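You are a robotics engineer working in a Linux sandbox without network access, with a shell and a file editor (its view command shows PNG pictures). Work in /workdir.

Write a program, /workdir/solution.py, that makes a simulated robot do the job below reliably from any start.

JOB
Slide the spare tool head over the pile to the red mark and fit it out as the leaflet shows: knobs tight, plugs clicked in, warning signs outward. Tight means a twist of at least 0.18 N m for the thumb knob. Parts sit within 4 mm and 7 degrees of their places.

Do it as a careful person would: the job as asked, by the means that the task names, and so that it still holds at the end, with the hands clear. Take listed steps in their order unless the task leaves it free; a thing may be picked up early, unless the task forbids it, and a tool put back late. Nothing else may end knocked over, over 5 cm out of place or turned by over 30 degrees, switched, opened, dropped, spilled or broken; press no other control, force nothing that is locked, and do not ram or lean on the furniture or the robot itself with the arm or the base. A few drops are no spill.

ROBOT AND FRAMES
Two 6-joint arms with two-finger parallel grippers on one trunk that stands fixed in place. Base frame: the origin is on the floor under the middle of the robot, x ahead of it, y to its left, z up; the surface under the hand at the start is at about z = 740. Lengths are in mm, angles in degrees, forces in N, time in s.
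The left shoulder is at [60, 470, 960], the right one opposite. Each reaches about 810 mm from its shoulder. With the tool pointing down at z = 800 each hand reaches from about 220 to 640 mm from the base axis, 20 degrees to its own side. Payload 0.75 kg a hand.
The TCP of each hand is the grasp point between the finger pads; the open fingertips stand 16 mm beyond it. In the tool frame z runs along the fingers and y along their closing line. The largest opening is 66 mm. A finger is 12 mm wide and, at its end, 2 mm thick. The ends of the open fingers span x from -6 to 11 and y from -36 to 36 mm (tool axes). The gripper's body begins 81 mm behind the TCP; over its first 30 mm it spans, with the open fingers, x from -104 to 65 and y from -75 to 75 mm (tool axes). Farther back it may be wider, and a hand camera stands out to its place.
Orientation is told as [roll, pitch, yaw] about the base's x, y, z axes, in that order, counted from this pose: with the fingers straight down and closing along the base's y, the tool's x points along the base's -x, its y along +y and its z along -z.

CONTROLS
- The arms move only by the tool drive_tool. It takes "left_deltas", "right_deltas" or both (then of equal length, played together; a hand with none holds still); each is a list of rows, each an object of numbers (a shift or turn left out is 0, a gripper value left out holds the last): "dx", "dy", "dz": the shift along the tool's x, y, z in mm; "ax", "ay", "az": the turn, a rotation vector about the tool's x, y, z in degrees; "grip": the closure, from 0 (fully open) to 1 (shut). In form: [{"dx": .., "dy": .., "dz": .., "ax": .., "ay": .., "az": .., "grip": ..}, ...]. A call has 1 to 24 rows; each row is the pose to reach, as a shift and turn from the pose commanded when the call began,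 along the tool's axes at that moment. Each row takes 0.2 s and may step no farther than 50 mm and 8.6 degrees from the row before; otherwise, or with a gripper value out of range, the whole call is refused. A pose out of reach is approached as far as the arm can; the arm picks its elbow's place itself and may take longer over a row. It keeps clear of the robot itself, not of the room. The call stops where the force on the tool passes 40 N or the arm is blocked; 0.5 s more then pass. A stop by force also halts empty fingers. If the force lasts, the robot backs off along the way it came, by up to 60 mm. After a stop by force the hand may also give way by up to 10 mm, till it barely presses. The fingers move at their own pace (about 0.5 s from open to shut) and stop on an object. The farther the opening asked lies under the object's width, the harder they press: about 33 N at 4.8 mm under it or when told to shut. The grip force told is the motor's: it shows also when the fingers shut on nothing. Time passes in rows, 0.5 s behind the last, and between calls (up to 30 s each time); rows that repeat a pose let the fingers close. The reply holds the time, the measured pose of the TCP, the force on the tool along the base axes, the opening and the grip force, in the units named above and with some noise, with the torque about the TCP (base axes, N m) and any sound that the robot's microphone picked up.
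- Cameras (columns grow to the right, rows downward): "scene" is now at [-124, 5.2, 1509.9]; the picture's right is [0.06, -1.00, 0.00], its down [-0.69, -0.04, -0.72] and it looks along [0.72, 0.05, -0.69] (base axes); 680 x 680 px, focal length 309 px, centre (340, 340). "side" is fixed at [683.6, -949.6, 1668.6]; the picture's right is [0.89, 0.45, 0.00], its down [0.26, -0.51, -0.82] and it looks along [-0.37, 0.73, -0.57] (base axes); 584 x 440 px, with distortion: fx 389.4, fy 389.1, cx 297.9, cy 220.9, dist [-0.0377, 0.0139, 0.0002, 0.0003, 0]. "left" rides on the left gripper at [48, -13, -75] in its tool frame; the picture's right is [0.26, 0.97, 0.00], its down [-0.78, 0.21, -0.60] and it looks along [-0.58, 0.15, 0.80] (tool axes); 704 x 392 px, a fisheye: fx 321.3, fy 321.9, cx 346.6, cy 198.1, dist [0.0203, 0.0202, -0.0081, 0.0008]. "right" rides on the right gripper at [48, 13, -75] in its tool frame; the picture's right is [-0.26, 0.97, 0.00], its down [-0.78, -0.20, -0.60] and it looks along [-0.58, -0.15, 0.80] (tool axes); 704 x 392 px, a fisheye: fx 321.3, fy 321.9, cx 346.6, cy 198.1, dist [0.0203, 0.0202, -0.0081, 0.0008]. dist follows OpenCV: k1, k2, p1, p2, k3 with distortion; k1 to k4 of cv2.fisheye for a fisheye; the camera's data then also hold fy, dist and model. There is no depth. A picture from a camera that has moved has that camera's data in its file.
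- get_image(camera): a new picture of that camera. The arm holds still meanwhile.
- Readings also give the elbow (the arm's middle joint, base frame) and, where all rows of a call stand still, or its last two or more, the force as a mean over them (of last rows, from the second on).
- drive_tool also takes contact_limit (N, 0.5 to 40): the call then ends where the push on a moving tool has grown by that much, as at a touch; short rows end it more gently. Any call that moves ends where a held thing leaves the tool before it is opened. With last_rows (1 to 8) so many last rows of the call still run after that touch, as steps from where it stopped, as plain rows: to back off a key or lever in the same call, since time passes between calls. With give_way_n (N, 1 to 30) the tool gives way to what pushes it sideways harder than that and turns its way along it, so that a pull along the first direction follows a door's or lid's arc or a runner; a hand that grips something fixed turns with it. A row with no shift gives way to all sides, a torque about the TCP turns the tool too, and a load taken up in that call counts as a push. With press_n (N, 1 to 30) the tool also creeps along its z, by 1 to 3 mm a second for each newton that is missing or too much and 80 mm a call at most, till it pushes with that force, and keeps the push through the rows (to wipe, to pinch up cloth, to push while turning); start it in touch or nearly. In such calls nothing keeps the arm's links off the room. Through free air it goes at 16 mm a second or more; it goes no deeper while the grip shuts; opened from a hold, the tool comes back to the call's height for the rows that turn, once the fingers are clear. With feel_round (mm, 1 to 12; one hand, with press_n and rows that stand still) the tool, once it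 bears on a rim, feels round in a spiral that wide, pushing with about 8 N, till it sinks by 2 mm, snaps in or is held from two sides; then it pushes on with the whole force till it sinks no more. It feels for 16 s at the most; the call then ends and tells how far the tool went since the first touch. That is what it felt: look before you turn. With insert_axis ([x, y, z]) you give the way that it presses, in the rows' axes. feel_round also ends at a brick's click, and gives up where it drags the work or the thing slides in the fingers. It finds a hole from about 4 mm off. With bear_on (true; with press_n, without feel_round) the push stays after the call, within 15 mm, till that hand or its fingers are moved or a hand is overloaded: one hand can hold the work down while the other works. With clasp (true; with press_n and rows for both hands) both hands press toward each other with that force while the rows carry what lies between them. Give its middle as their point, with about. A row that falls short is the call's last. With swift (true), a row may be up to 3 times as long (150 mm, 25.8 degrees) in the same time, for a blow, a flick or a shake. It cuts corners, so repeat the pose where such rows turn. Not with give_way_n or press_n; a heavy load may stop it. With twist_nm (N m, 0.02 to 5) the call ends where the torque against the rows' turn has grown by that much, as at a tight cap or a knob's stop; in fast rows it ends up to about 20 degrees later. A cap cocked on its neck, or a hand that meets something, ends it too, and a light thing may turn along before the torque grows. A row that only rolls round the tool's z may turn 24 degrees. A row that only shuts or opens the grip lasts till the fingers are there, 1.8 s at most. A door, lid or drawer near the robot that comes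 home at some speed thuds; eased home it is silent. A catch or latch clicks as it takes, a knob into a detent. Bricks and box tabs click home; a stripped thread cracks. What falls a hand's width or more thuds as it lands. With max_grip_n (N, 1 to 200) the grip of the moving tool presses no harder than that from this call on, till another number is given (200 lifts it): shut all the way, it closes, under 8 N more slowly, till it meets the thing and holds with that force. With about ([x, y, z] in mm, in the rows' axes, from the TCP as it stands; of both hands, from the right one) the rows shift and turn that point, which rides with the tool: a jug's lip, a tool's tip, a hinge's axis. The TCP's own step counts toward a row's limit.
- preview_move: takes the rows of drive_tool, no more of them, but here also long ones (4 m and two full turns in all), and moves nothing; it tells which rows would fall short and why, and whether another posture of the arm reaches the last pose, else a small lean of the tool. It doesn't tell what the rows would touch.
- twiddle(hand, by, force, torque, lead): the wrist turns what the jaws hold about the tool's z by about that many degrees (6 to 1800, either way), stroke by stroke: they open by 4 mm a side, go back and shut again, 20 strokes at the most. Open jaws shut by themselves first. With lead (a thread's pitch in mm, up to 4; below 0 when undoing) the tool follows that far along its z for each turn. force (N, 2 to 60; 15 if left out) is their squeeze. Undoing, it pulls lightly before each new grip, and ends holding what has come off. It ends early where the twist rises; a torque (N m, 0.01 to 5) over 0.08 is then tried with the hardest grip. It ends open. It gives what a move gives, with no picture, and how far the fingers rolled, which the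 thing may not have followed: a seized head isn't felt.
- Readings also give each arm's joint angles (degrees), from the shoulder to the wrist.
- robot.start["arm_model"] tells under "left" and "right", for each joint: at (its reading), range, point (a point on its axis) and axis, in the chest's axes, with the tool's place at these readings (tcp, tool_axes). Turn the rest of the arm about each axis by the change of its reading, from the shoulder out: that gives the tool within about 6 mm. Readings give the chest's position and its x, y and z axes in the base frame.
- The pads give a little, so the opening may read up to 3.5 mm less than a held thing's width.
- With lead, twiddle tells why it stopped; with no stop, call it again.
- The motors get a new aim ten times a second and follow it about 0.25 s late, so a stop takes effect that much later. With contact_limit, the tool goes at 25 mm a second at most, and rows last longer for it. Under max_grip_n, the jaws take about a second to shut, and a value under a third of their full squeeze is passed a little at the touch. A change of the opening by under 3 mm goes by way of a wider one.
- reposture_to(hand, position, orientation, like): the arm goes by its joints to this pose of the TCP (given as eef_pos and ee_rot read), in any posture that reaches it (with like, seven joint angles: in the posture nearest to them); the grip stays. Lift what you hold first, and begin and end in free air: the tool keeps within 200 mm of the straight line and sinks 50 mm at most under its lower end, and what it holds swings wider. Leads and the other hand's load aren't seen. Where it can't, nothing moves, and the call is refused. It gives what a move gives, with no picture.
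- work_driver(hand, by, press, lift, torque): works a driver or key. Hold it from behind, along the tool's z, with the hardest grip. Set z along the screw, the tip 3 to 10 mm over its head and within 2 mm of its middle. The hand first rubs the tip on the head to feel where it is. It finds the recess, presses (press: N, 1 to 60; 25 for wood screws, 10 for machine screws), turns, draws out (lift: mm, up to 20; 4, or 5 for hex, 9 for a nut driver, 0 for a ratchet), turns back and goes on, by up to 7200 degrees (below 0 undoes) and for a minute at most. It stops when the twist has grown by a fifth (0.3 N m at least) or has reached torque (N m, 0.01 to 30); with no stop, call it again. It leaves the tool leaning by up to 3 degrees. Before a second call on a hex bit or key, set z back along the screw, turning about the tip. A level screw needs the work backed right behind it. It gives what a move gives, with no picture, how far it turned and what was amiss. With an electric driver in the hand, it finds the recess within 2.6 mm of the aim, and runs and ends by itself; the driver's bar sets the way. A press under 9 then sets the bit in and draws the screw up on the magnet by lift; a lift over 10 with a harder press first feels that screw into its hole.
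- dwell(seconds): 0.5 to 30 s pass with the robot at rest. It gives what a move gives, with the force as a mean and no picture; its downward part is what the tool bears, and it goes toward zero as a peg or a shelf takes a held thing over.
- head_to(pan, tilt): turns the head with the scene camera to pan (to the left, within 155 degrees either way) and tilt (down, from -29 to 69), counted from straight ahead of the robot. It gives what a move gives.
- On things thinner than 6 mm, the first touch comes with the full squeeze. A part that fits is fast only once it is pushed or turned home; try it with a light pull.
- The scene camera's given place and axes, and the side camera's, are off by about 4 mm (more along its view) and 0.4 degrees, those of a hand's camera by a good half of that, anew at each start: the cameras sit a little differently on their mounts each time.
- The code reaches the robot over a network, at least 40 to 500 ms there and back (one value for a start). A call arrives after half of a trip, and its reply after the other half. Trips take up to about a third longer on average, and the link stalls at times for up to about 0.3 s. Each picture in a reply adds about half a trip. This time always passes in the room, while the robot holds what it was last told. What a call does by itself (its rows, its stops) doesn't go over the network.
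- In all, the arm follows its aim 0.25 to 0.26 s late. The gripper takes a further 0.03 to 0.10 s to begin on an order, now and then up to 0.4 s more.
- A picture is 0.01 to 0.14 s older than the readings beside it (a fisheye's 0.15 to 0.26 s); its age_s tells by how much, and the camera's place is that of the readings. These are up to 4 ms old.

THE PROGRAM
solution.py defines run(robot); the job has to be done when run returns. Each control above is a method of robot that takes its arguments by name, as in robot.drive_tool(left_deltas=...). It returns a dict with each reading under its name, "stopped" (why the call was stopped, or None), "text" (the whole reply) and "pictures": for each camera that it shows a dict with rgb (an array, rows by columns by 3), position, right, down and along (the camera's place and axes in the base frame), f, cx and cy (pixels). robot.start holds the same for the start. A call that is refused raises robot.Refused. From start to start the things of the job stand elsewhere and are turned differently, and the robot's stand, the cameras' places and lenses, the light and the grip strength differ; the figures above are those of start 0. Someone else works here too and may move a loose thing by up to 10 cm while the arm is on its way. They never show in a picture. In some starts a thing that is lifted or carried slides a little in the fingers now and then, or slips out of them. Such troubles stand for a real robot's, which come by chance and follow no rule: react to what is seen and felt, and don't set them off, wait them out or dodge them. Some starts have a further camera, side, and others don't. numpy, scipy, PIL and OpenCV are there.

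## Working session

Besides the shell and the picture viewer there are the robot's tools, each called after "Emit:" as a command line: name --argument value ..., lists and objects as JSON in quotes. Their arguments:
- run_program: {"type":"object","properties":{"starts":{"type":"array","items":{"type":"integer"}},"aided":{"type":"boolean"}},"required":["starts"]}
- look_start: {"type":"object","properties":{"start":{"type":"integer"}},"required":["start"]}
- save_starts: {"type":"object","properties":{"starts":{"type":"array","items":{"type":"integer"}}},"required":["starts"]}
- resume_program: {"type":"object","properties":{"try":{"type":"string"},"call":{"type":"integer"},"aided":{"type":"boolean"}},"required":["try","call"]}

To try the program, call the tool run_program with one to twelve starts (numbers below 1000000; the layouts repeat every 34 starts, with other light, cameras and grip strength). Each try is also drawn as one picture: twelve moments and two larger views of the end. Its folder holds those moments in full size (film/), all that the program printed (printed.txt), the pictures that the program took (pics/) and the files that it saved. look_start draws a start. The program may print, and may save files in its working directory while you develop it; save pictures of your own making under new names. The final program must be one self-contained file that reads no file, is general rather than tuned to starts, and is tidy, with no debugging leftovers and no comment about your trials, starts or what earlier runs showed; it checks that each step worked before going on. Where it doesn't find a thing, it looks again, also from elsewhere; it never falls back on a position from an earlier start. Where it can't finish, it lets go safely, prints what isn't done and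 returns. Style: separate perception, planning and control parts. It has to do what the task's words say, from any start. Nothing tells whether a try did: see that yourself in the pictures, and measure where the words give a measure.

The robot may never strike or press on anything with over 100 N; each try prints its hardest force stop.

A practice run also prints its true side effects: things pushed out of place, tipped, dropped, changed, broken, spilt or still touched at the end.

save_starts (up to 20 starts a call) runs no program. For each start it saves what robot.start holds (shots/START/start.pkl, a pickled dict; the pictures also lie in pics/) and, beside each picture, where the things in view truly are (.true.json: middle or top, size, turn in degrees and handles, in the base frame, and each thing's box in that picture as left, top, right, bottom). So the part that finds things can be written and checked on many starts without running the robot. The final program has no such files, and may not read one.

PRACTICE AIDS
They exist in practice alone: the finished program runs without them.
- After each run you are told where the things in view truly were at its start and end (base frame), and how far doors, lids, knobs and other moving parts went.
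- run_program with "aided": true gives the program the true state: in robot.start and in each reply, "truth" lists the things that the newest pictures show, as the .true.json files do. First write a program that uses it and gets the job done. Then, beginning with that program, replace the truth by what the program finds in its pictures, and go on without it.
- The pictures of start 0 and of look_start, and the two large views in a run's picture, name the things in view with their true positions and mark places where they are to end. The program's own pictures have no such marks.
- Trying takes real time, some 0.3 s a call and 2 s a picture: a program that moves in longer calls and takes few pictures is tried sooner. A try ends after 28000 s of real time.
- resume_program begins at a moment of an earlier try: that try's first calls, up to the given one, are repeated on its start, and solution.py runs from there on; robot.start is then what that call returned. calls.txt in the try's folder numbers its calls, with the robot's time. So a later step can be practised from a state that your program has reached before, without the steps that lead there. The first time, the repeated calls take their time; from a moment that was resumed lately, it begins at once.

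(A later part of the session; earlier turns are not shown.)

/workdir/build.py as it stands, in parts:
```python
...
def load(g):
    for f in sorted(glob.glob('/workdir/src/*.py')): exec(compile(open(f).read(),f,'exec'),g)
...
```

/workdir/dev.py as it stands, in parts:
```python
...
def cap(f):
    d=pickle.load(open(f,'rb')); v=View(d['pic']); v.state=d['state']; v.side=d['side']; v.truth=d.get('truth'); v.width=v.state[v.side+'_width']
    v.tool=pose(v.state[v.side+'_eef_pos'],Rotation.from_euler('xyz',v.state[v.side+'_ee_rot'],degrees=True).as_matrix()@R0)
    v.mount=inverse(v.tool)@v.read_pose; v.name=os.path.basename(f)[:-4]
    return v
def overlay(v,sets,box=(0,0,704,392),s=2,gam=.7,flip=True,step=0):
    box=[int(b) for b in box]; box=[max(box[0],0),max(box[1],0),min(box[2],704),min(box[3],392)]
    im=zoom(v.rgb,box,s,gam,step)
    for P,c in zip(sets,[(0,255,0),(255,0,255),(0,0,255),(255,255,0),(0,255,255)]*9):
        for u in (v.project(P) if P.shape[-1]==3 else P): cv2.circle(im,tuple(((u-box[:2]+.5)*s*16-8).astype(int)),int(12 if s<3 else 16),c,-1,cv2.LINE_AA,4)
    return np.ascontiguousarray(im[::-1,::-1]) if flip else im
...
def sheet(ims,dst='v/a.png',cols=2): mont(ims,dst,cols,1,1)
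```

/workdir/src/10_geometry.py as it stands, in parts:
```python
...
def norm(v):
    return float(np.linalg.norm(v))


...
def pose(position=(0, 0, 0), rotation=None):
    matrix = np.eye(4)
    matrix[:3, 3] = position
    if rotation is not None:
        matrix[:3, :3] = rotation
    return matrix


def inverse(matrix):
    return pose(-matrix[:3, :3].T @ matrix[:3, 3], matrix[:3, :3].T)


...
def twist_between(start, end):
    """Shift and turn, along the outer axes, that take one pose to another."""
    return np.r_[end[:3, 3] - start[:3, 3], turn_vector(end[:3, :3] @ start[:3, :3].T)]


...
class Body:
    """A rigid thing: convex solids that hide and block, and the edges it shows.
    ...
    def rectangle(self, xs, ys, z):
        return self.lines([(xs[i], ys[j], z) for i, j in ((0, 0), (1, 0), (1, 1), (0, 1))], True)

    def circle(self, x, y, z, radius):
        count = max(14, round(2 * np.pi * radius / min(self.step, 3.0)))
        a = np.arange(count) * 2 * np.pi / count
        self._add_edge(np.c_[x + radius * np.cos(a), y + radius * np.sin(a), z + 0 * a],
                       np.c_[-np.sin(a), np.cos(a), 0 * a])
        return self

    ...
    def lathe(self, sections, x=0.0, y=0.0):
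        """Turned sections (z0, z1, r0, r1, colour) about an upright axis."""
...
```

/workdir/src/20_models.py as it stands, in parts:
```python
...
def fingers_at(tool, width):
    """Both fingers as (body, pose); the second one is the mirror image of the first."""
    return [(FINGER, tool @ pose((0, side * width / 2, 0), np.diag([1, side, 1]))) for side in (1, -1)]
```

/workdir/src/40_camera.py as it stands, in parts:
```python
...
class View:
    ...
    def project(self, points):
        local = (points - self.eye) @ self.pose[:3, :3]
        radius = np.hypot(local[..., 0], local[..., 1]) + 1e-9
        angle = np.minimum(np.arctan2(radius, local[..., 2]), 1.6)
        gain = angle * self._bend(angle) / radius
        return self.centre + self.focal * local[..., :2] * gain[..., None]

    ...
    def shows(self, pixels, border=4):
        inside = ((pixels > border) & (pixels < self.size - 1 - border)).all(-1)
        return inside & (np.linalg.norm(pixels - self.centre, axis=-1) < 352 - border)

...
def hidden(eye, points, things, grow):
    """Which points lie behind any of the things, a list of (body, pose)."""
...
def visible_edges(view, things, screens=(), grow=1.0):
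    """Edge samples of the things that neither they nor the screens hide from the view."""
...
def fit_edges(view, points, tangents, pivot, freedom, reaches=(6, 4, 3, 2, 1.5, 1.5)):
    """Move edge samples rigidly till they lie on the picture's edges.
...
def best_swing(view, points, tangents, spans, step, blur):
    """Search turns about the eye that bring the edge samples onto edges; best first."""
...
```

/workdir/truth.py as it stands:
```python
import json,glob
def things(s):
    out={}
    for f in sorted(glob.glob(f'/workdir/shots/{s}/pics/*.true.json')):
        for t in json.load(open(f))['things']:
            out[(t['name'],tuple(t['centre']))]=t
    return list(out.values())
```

View /workdir/v/a.png

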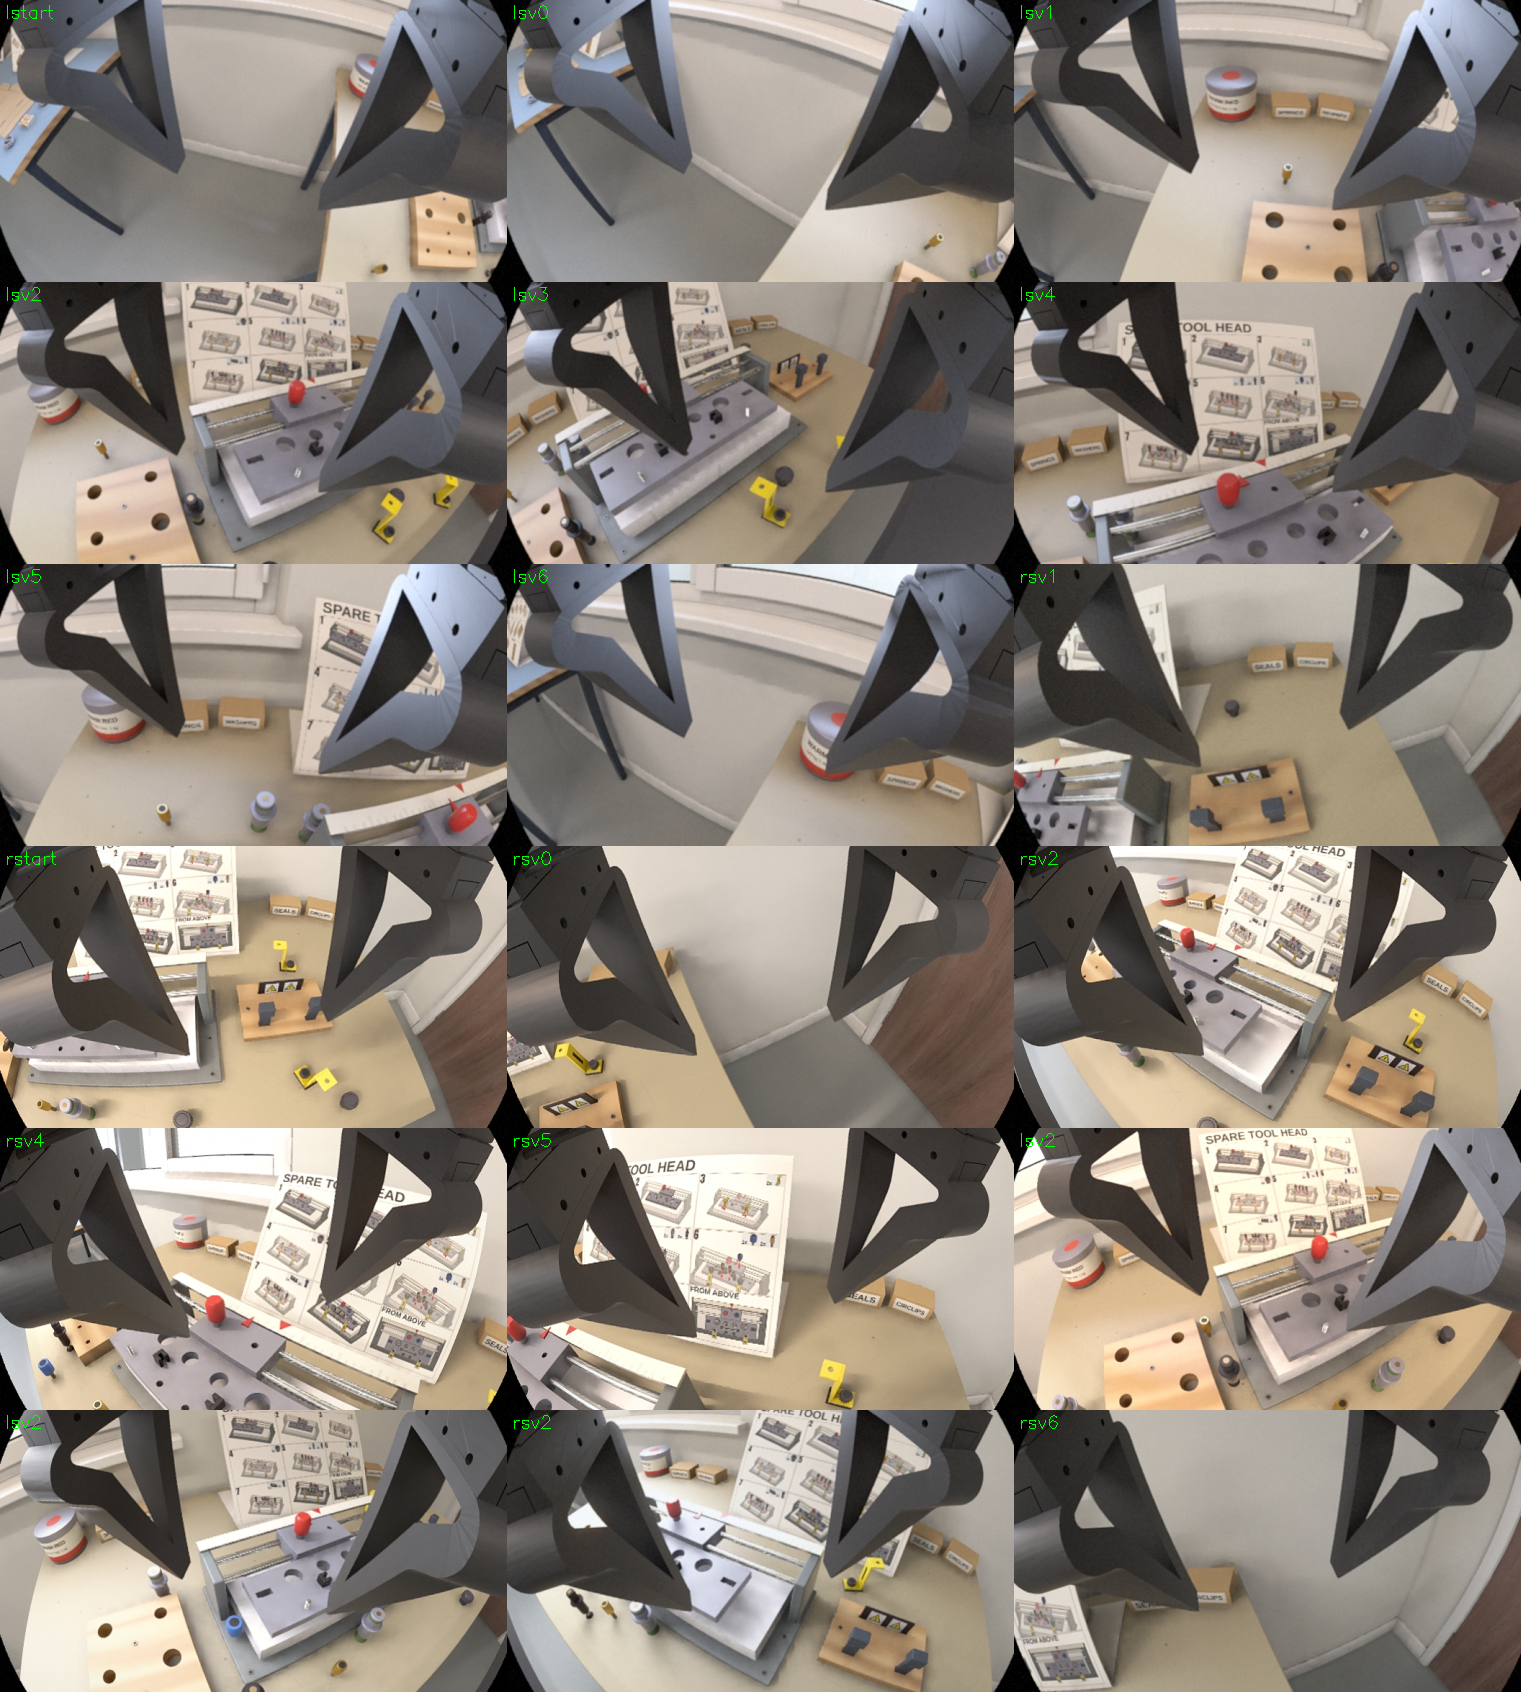

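```bash
cd /workdir; cat > fix2.py <<'E'
from pba import *
P1=pickle.load(open('fix1.pkl','rb'))[0]
P0=dict(P1); 
for k in P0:
    if k in('pf','pb','pw','bx','by','br','ix','iy','ir','nx','ny','sx','sy','tx','ty','kf','kb','kw','vy','hx','hy','cx','c0','c1','bf','bb','bw','lf','lb','lw','of','ob','o0','o1','rf','rb','rw'): P0[k]*=1.0
P0.update(qf=-25,qb=105,q0=-430,q1=-280,qt=758, gx=5,gy=-310,gd=90,gz=814,ga=9,gb=13,g0=792,gc=3.5,ge=9,ux=75,uy=-355,ua=45,ub=2,ut=788, wf=-150,wb=110,w0=235,w1=375,wt=766,ys=-20,ku=826,ru=846,cg=2.3)
def model(P,key=(490,20,0)):
    g=type('o',(),P); H=Body(5)
    H.box((g.pf,g.pb),(-g.pw,g.pw),(g.pu,g.pt),'')
    H.box((g.kf,g.kb),(-g.kw,g.kw),(g.ku,g.kt),'',edges=False).rectangle((g.kf,g.kb),(-g.kw,g.kw),g.kt)
    for s in(1,-1):
        H.circle(g.bx,s*g.by,g.pt,g.br).circle(g.ix,s*g.iy,g.pt,g.ir).circle(g.nx,s*g.ny,g.pt,g.nr).rectangle((g.sx-g.sa,g.sx+g.sa),(s*g.sy-g.sb,s*g.sy+g.sb),g.pt)
        H.lathe([(g.pt,g.tt,g.tr,g.tr,'')],g.tx,s*g.ty)
        H.box((g.cx-g.ca,g.cx+g.ca),(s*g.c0,s*g.c1),(g.pt,g.ct),'')
    H.circle(g.vx,g.vy,g.kt,g.vr).lathe([(g.h0,g.h1,g.hr,g.hr,'')],g.hx,g.hy)
    F=Body(9)
    F.box((g.bf,g.bb),(-g.bw,g.bw),(740,g.bt),'').box((g.lf,g.lb),(-g.lw,g.lw),(g.bt,g.lt),'').box((g.rf,g.rb),(-g.rw,g.rw),(g.ru,g.rt),'')
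    for s in(1,-1): F.box((g.of,g.ob),(s*g.o0,s*g.o1),(g.bt,g.ot),'')
    R=Body(6)
    R.box((g.qf,g.qb),(g.q0,g.q1),(740,g.qt),'').box((g.wf,g.wb),(g.w0,g.w1),(740,g.wt),'').box((g.ux-g.ub,g.ux+g.ub),(g.uy-g.ua,g.uy+g.ua),(g.qt,g.ut),'')
    for y in(g.gy,g.gy-g.gd): R.box((g.gx-g.ga,g.gx+g.ga),(y-g.gb,y+g.gb),(g.g0,g.gz),'').box((g.gx-g.gc,g.gx+g.gc),(y-g.ge,y+g.ge),(g.qt,g.g0),'')
    x,y,sl=key
    return [(H,pose((x,y-sl,0))),(F,pose((x,y+g.ys,0))),(R,pose((x,y,0)))]
def pnp(v,things):
    scr=lambda: fingers_at(v.pose@inverse(v.mount),v.width)
    p,t=visible_edges(v,things,scr(),4); best=None; start=v.pose.copy()
    if len(p)<40: return None
    for sw in best_swing(v,p[::2],t[::2],(7,7,6),.6,2.0):
        v.pose=inverse(sw)@start
        for re in((8,6,4),(3,2,1.5,1.5)):
            p2,t2=visible_edges(v,things,scr(),4)
            f=fit_edges(v,p2,t2,v.eye,np.diag([6,6,6,2,2,2.]),re); v.pose=inverse(f.motion)@v.pose
        if best is None or f.support>best[0].support: best=(f,v.pose.copy())
    v.pose=best[1]; return best[0]
if __name__=='__main__':
    th=model(P0)[:2]; out={}
    for f in sorted(glob.glob('runs/007_*/cap/?h*.pkl')):
        v=cap(f); r=pnp(v,th); out[f]=v.pose; d=twist_between(v.read_pose,v.pose)
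        print(f[9:-4],round(r.support,2),r.count,d.round(1))
    pickle.dump(out,open('pnp7.pkl','wb'))
E
time python fix2.py | awk 'NR<=32 || NR%6==0'
```

```text
start17/cap/lh0 0.72 717 [ 3.2 -5.3 -6.2  1.7 -1.  -0.9]
start17/cap/lh1 0.67 668 [ 5.7 -1.3 -6.3  1.4 -1.2 -0.7]
start17/cap/lh10 0.65 583 [-3.3 -4.5 -5.6  1.9 -1.3 -0.3]
start17/cap/lh11 0.72 747 [ 3.7 -3.3 -6.7  1.4 -1.2 -0.7]
start17/cap/lh12 0.69 681 [ 3.6 -2.9 -6.4  1.5 -1.1 -0.7]
start17/cap/lh13 0.72 679 [ 4.5 -0.  -5.3  1.2 -1.3 -0.7]
start17/cap/lh14 0.67 764 [ 2.1 -4.8 -7.4  1.7 -0.9 -1. ]
start17/cap/lh15 0.72 727 [ 4.4  0.9 -7.6  1.1 -1.3 -0.3]
start17/cap/lh2 0.73 612 [ 5.   1.5 -4.4  1.1 -1.4 -0.5]
start17/cap/lh3 0.75 670 [ 4.1  1.  -6.7  1.2 -1.5 -0.2]
start17/cap/lh4 0.62 486 [ 2.9 -3.2 -6.4  1.6 -1.  -0.9]
start17/cap/lh5 0.7 644 [ 6.1 -4.1 -5.4  1.5 -0.8 -1.2]
start17/cap/lh6 0.69 694 [ 2.  -1.8 -6.5  1.3 -1.4 -0.4]
start17/cap/lh7 0.69 628 [ 5.  -2.  -6.6  1.5 -1.3 -0.6]
start17/cap/lh8 0.71 613 [ 4.8 -3.9 -6.   1.5 -0.9 -1.1]
start17/cap/lh9 0.75 604 [ 3.4 -1.2 -7.6  1.4 -1.5 -0.5]
start17/cap/rh0 0.67 705 [ 3.9  1.2 -5.9 -2.1 -2.1  2.6]
start17/cap/rh1 0.63 852 [ 5.   0.6 -4.7 -2.4 -2.2  3.4]
start17/cap/rh10 0.65 746 [ 2.1 -0.1 -7.  -2.3 -2.3  2.2]
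start17/cap/rh11 0.67 763 [ 5.1  3.6 -3.  -2.4 -1.9  2.9]
start17/cap/rh12 0.67 706 [ 2.6  1.  -6.3 -2.3 -2.3  2.4]
start17/cap/rh13 0.6 628 [ 5.9  3.5 -2.7 -2.5 -1.4  3. ]
start17/cap/rh14 0.63 607 [ 3.6 -0.  -6.3 -2.2 -2.1  3.2]
start17/cap/rh15 0.66 771 [ 5.8  1.2 -4.7 -2.6 -2.   3.1]
start17/cap/rh2 0.72 570 [ 3.7  2.5 -6.8 -2.3 -2.8  2.5]
start17/cap/rh3 0.65 730 [ 2.2 -0.4 -6.7 -2.2 -2.6  3. ]
start17/cap/rh4 0.62 730 [ 3.9  1.  -5.5 -2.3 -2.3  2.3]
start17/cap/rh5 0.72 564 [ 1.3  1.4 -6.3 -2.1 -2.2  2.8]
start17/cap/rh6 0.64 753 [ 4.2  0.8 -5.4 -2.5 -2.4  2.4]
start17/cap/rh7 0.65 617 [ 4.4  0.9 -4.7 -2.4 -2.2  2.8]
start17/cap/rh8 0.65 722 [ 1.4  0.2 -7.4 -2.3 -2.4  2.3]
start17/cap/rh9 0.64 778 [ 5.1  1.3 -4.9 -2.2 -2.   3.1]
start2/cap/lh11 0.65 529 [-4.8 -2.1 -4.3 -2.6  0.4 -0.3]
start2/cap/lh3 0.62 565 [-4.6 -3.  -2.7 -2.6 -0.5  0.5]
start2/cap/lh9 0.66 681 [ 0.4 -3.1 -1.8 -2.5  1.2 -0.3]
start2/cap/rh13 0.69 544 [ 5.2  4.  -4.4  3.4  3.3 -3.7]
start2/cap/rh5 0.58 668 [ 1.6  1.8 -8.   3.8  2.7 -2.5]
start9/cap/lh1 0.62 897 [ 1.5 -9.2 -8.5  2.1 -3.8 -0.1]
start9/cap/lh15 0.65 776 [ 1.  -8.1 -9.7  2.5 -3.  -0. ]
start9/cap/lh7 0.69 615 [ -0.2  -5.4 -10.9   0.9  -3.7   0. ]
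start9/cap/rh11 0.69 791 [ 7.  -0.4 -3.8 -3.4 -1.9  5.8]
start9/cap/rh3 0.66 616 [ 5.2 -1.4 -5.  -3.4 -1.9  5.5]
start9/cap/rh9 0.71 594 [ 3.6 -2.1 -6.  -4.5 -2.   5.4]
real	0m29.596s
user	0m28.047s
sys	0m2.069s
```

```bash
cd /workdir; cat > fix3.py <<'E'
from fix2 import *
D=pickle.load(open('pnp7.pkl','rb')); V=[]
for f in D:
    v=cap(f); v.pose=D[f]; v.key=(490,20,0); v.file=f; V.append(v)
S=V[::3]
sheet([overlay(v,[visible_edges(v,model(P0),fingers_at(v.pose@inverse(v.mount),v.width))[0]],(20,0,690,392),1.15) for v in (V[1],V[8],V[17],V[21],V[40],V[50])])
E
python fix3.py
```

```text
(no output)
```

View /workdir/v/a.png

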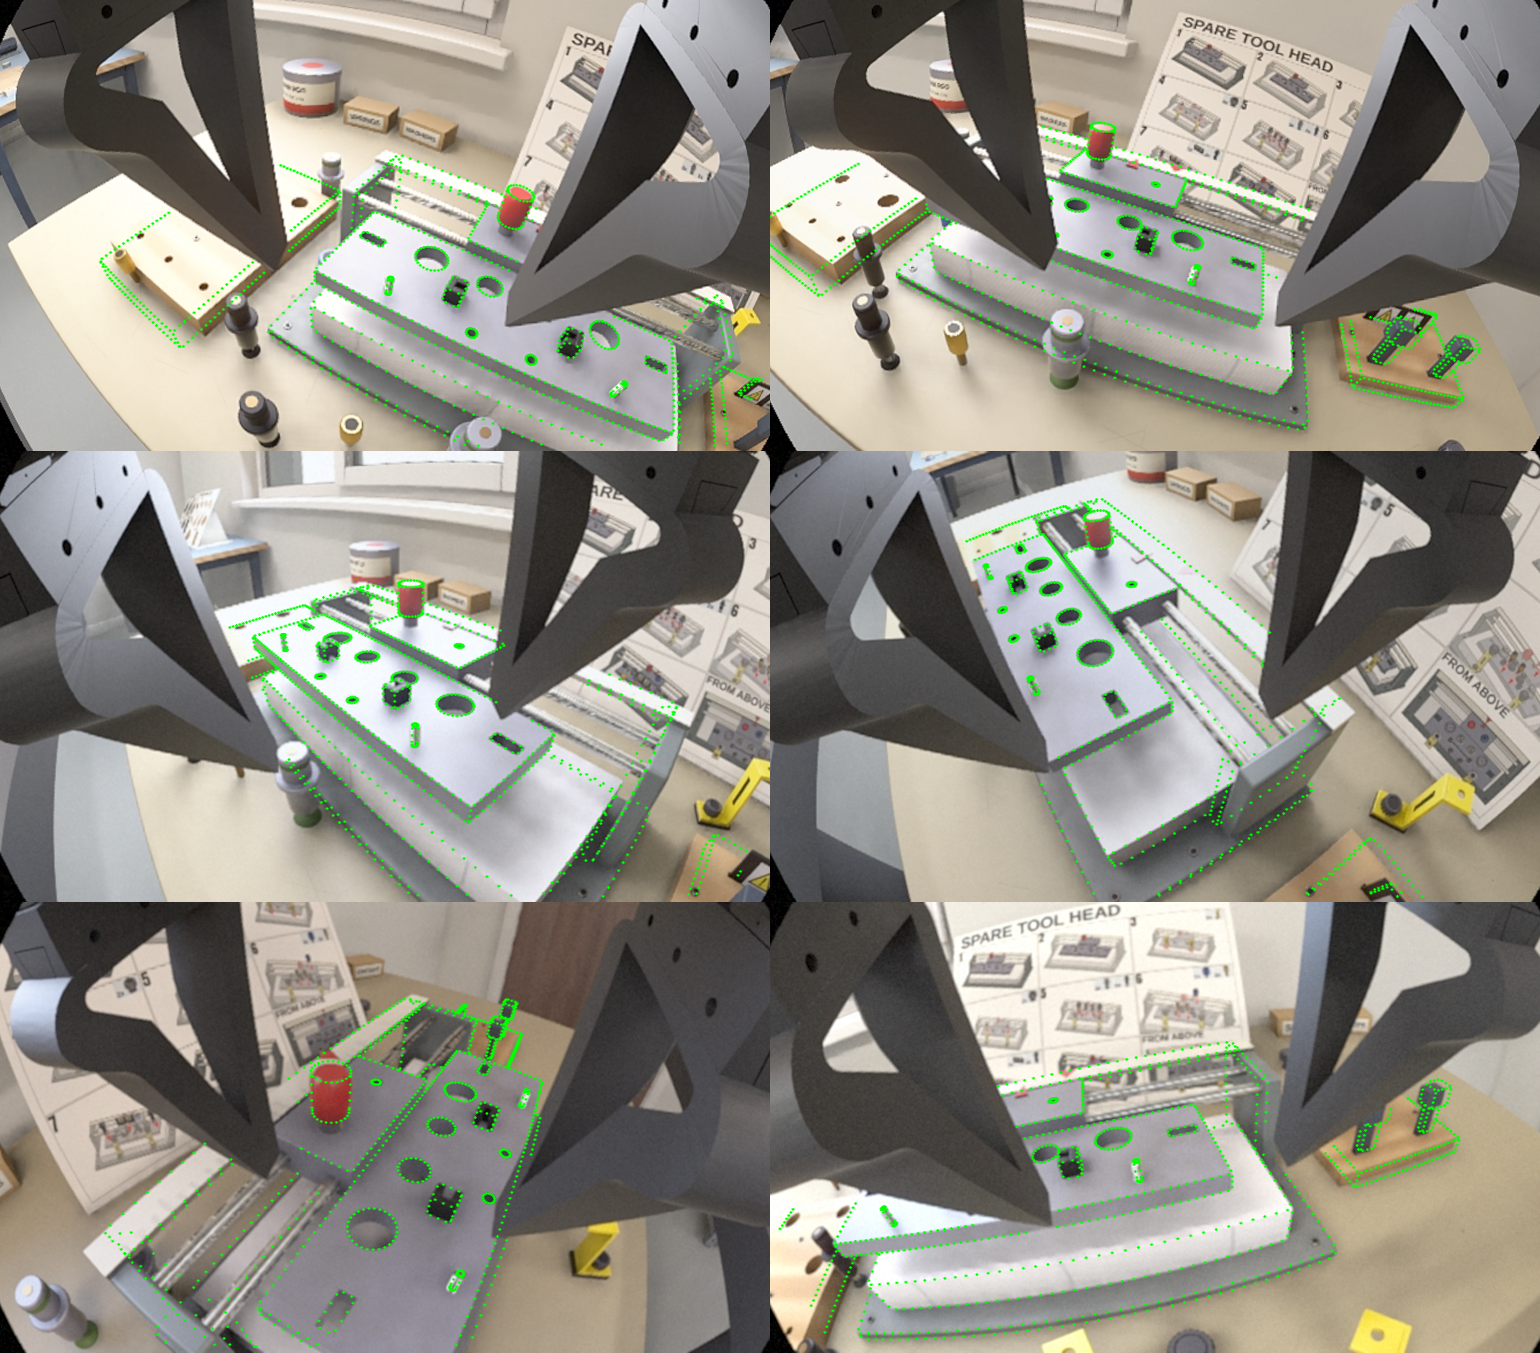

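```bash
cd /workdir; python - <<'E'
from truth import *
for t in things(3)+things(18):
    if t['name'] in('spare tool head','leaflet'): print(t)
E
cat > fix3.py <<'E'
from fix2 import *
D=pickle.load(open('pnp7.pkl','rb')); V=[]
for f in D:
    v=cap(f); v.pose=D[f]; v.key=(490,20,0); v.file=f; V.append(v)
V=V[::2]
for f in sorted(glob.glob('runs/007_*/cap/?sv[123].pkl'))+['runs/007_start9/cap/rstart.pkl']:
    v=cap(f); v.key=(490,20,0); v.file=f; r=pnp(v,model(P0)[:2])
    if r and r.support>.5: V.append(v)
P0.update(o0=185,o1=199,rw=199,ot=847,ru=847,rt=849.7,of=16,ob=84,wf=-145,w0=228,w1=365,wt=764,qf=-28,q1=-268,q0=-440,qb=105)
P=pba(model,P0,V,fixed=('gx','gy','gd','gz','ux','uy','ua','ut','ga','gb','vx','cg'),reaches=(12,12,10,8,8,6,6,4,3,2,1.5,1.5),sig=15)
pickle.dump((P,{v.file:v.pose for v in V}),open('fix3.pkl','wb'))
sheet([overlay(v,[v.pts],(20,0,690,392),1.15) for v in (V[4],V[10],V[20],V[25],V[-1],V[-6])])
E
time python fix3.py | head -1
```

```text
{'name': 'spare tool head', 'centre': [489.0, 121.0, 836.0], 'handles': [[536.0, 150.0, 878.0]], 'moves': 'slides', 'axis': [0.0, -1.0, 0.0], 'now': 0.0, 'shut_open': [0.0, 40.0], 'box': [113, 222, 152, 248]}
{'name': 'leaflet', 'centre': [768.0, 8.0, 873.0], 'size': [420.0, 193.0, 265.0], 'yaw': -92.0, 'tilt': 0, 'foot_top_z': [740.0, 1005.0], 'box': [50, 190, 95, 276]}
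{'name': 'spare tool head', 'centre': [489.0, 21.0, 836.0], 'handles': [[536.0, 50.0, 878.0]], 'moves': 'slides', 'axis': [0.0, -1.0, 0.0], 'now': 0.0, 'shut_open': [0.0, 40.0], 'box': [116, 221, 148, 236]}
{'name': 'leaflet', 'centre': [725.0, -84.0, 873.0], 'size': [420.0, 193.0, 265.0], 'yaw': -89.0, 'tilt': 0, 'foot_top_z': [740.0, 1005.0], 'box': [69, 198, 109, 258]}
pf=-69.9, pb=22.9, pw=140.2, pt=839.4, pu=826.2, bx=-7.8, by=74.0, br=12.9, ix=-9.7, iy=24.0, ir=9.8, nx=-57.6, ny=22.0, nr=3.4, sx=-15.6, sy=123.1, sa=4.2, sb=10.3, tx=-58.1, ty=86.0, tr=2.2, tt=854.7, kf=15.9, kb=79.1, kw=55.3, kt=851.3, vy=-30.0, vr=3.4, hx=46.4, hy=30.0, hr=11.1, h0=862.9, h1=889.6, cx=-35.7, ca=6.9, c0=38.6, c1=50.5, ct=852.8, bf=-89.2, bb=96.9, bw=204.0, bt=748.9, lf=-64.9, lb=51.2, lw=170.6, lt=785.1, of=19.7, ob=97.7, o0=182.2, o1=197.5, ot=846.0, rf=77.8, rb=101.0, rw=198.8, rt=852.2, ys=-20.1, qf=-19.7, qb=100.9, q0=-440.6, q1=-270.3, qt=754.5, g0=794.0, gc=3.2, ge=9.3, ub=0.0, wf=-130.1, wb=90.7, w0=230.2, w1=375.2, wt=766.5, ku=826.0?, ru=852.2
real	1m3.629s
user	1m15.733s
sys	0m6.024s
```

View /workdir/v/a.png

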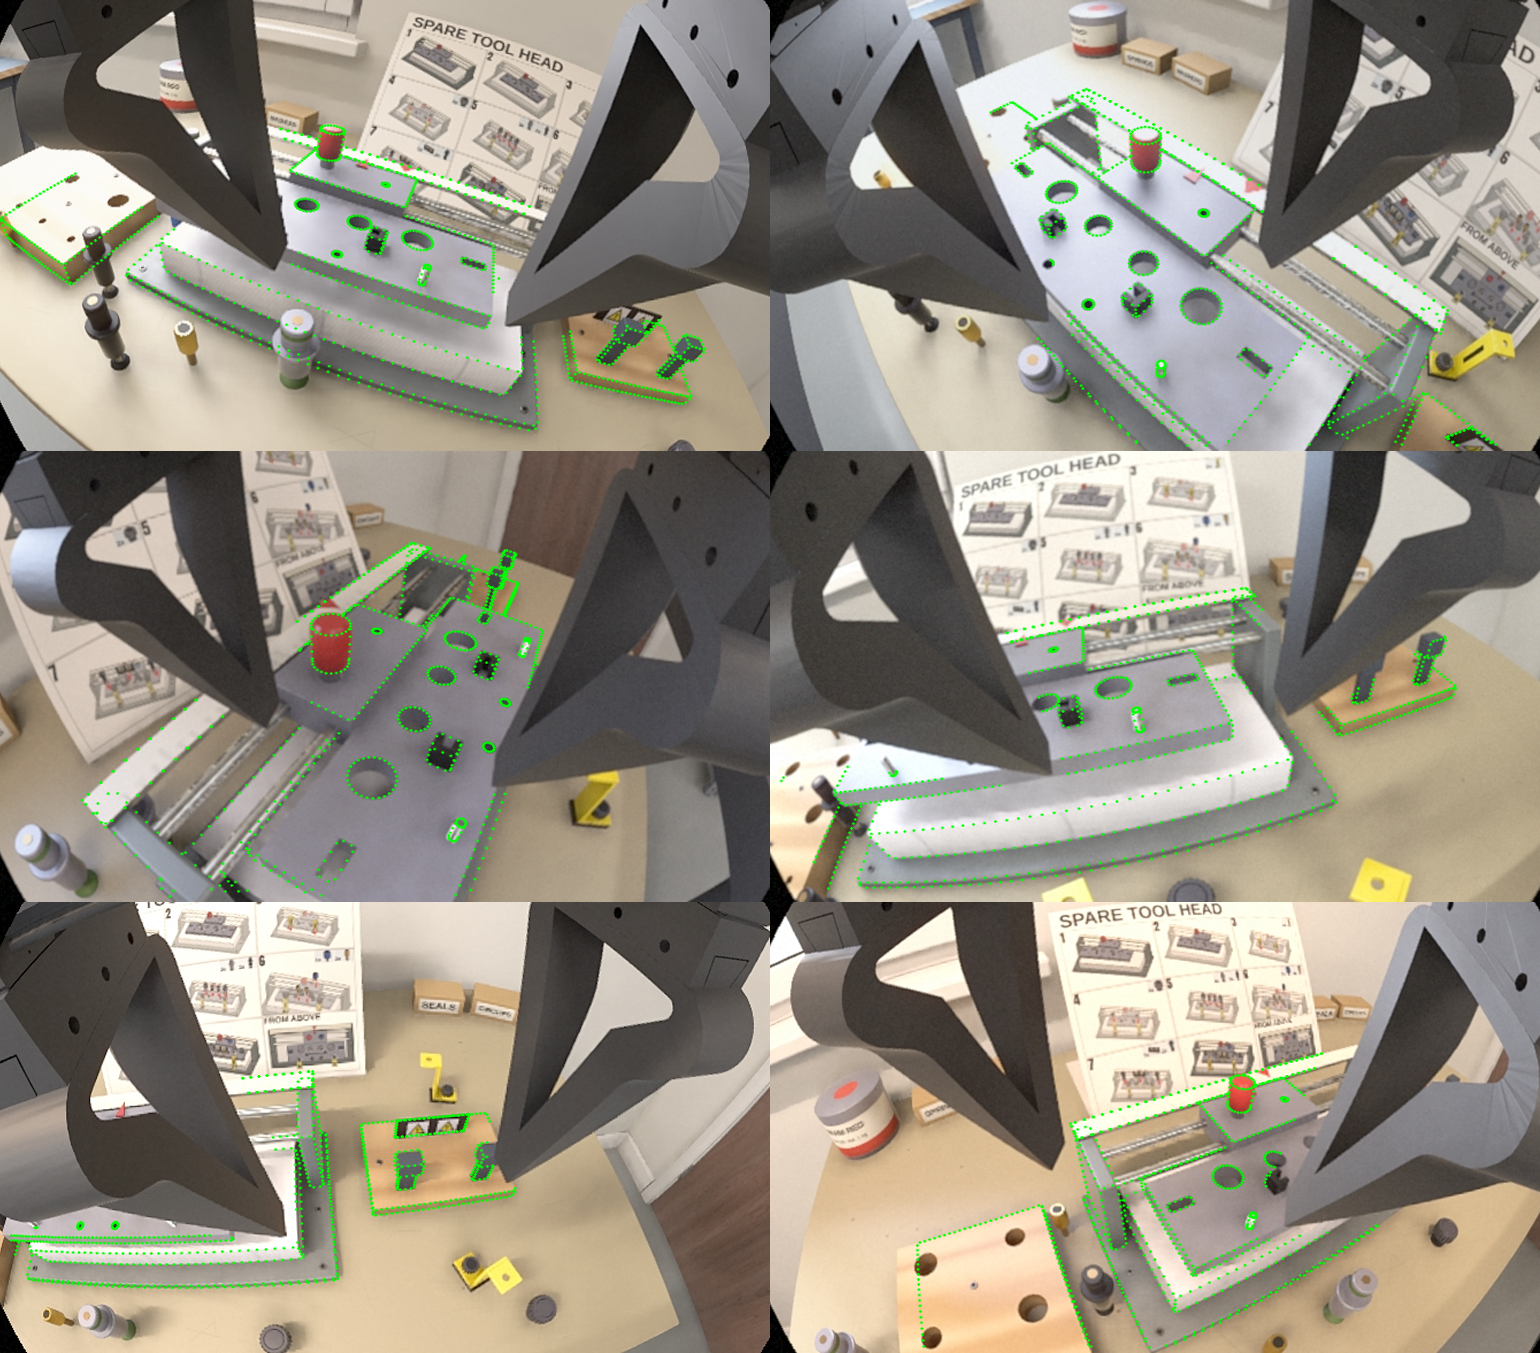

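```bash
cd /workdir; cat > fix4.py <<'E'
from fix2 import *
P,D=pickle.load(open('fix3.pkl','rb')); V=[]
for f in D:
    v=cap(f); v.pose=D[f]; v.key=(490,20,0); v.file=f; V.append(v)
P.update(w1=400,o0=184,o1=199,of=10,ob=84,ub=1.5,pb=16,ru=849,ot=849)
P=pba(model,P,V[::2]+V[-12:],fixed=('gx','gy','gd','gz','ux','uy','ua','ut','ga','gb','vx','cg','ub'),reaches=(8,6,6,4,3,2,1.5,1.5),sig=15)
pickle.dump((P,{v.file:v.pose for v in V}),open('fix4.pkl','wb'))
ims=[]
for s in(1,-1):
    c=vec(540,s*190,810); W=[v for v in V if hasattr(v,'pts') and v.shows(v.project(c),40) and not hidden(v.eye,c[None],fingers_at(v.pose@inverse(v.mount),v.width),8)[0]]
    W.sort(key=lambda v:norm(v.eye-c))
    for v in W[:4]:
        u=v.project(c); ims.append(overlay(v,[v.pts],(u[0]-70,u[1]-85,u[0]+70,u[1]+85),3))
sheet(ims,cols=4)
E
time python fix4.py | head -1
```

```text
pf=-69.7, pb=17.0, pw=140.4, pt=839.8, pu=826.6, bx=-7.6, by=74.1, br=12.9, ix=-9.5, iy=24.0, ir=9.8, nx=-57.4, ny=22.0, nr=3.4, sx=-15.4, sy=123.1, sa=4.2, sb=10.3, tx=-58.0, ty=86.1, tr=2.3, tt=855.1, kf=16.1, kb=79.4, kw=55.3, kt=851.6, vy=-30.0, vr=3.2, hx=46.8, hy=30.1, hr=11.0, h0=862.9?, h1=890.9, cx=-35.5, ca=6.9, c0=38.6, c1=50.5, ct=853.1, bf=-89.1, bb=97.0, bw=203.8, bt=749.3, lf=-64.7, lb=50.4, lw=170.6, lt=785.3, of=20.0, ob=98.0, o0=182.2, o1=197.8, ot=846.1, rf=78.4, rb=101.5, rw=199.0, rt=852.3, ys=-20.2, qf=-19.4, qb=101.0, q0=-441.0, q1=-270.6, qt=755.1, g0=795.4, gc=3.1, ge=9.4, wf=-130.0, wb=91.0, w0=230.3, w1=401.4, wt=766.7, ku=826.0?, ru=852.3
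real	0m24.359s
user	0m28.845s
sys	0m1.616s
```

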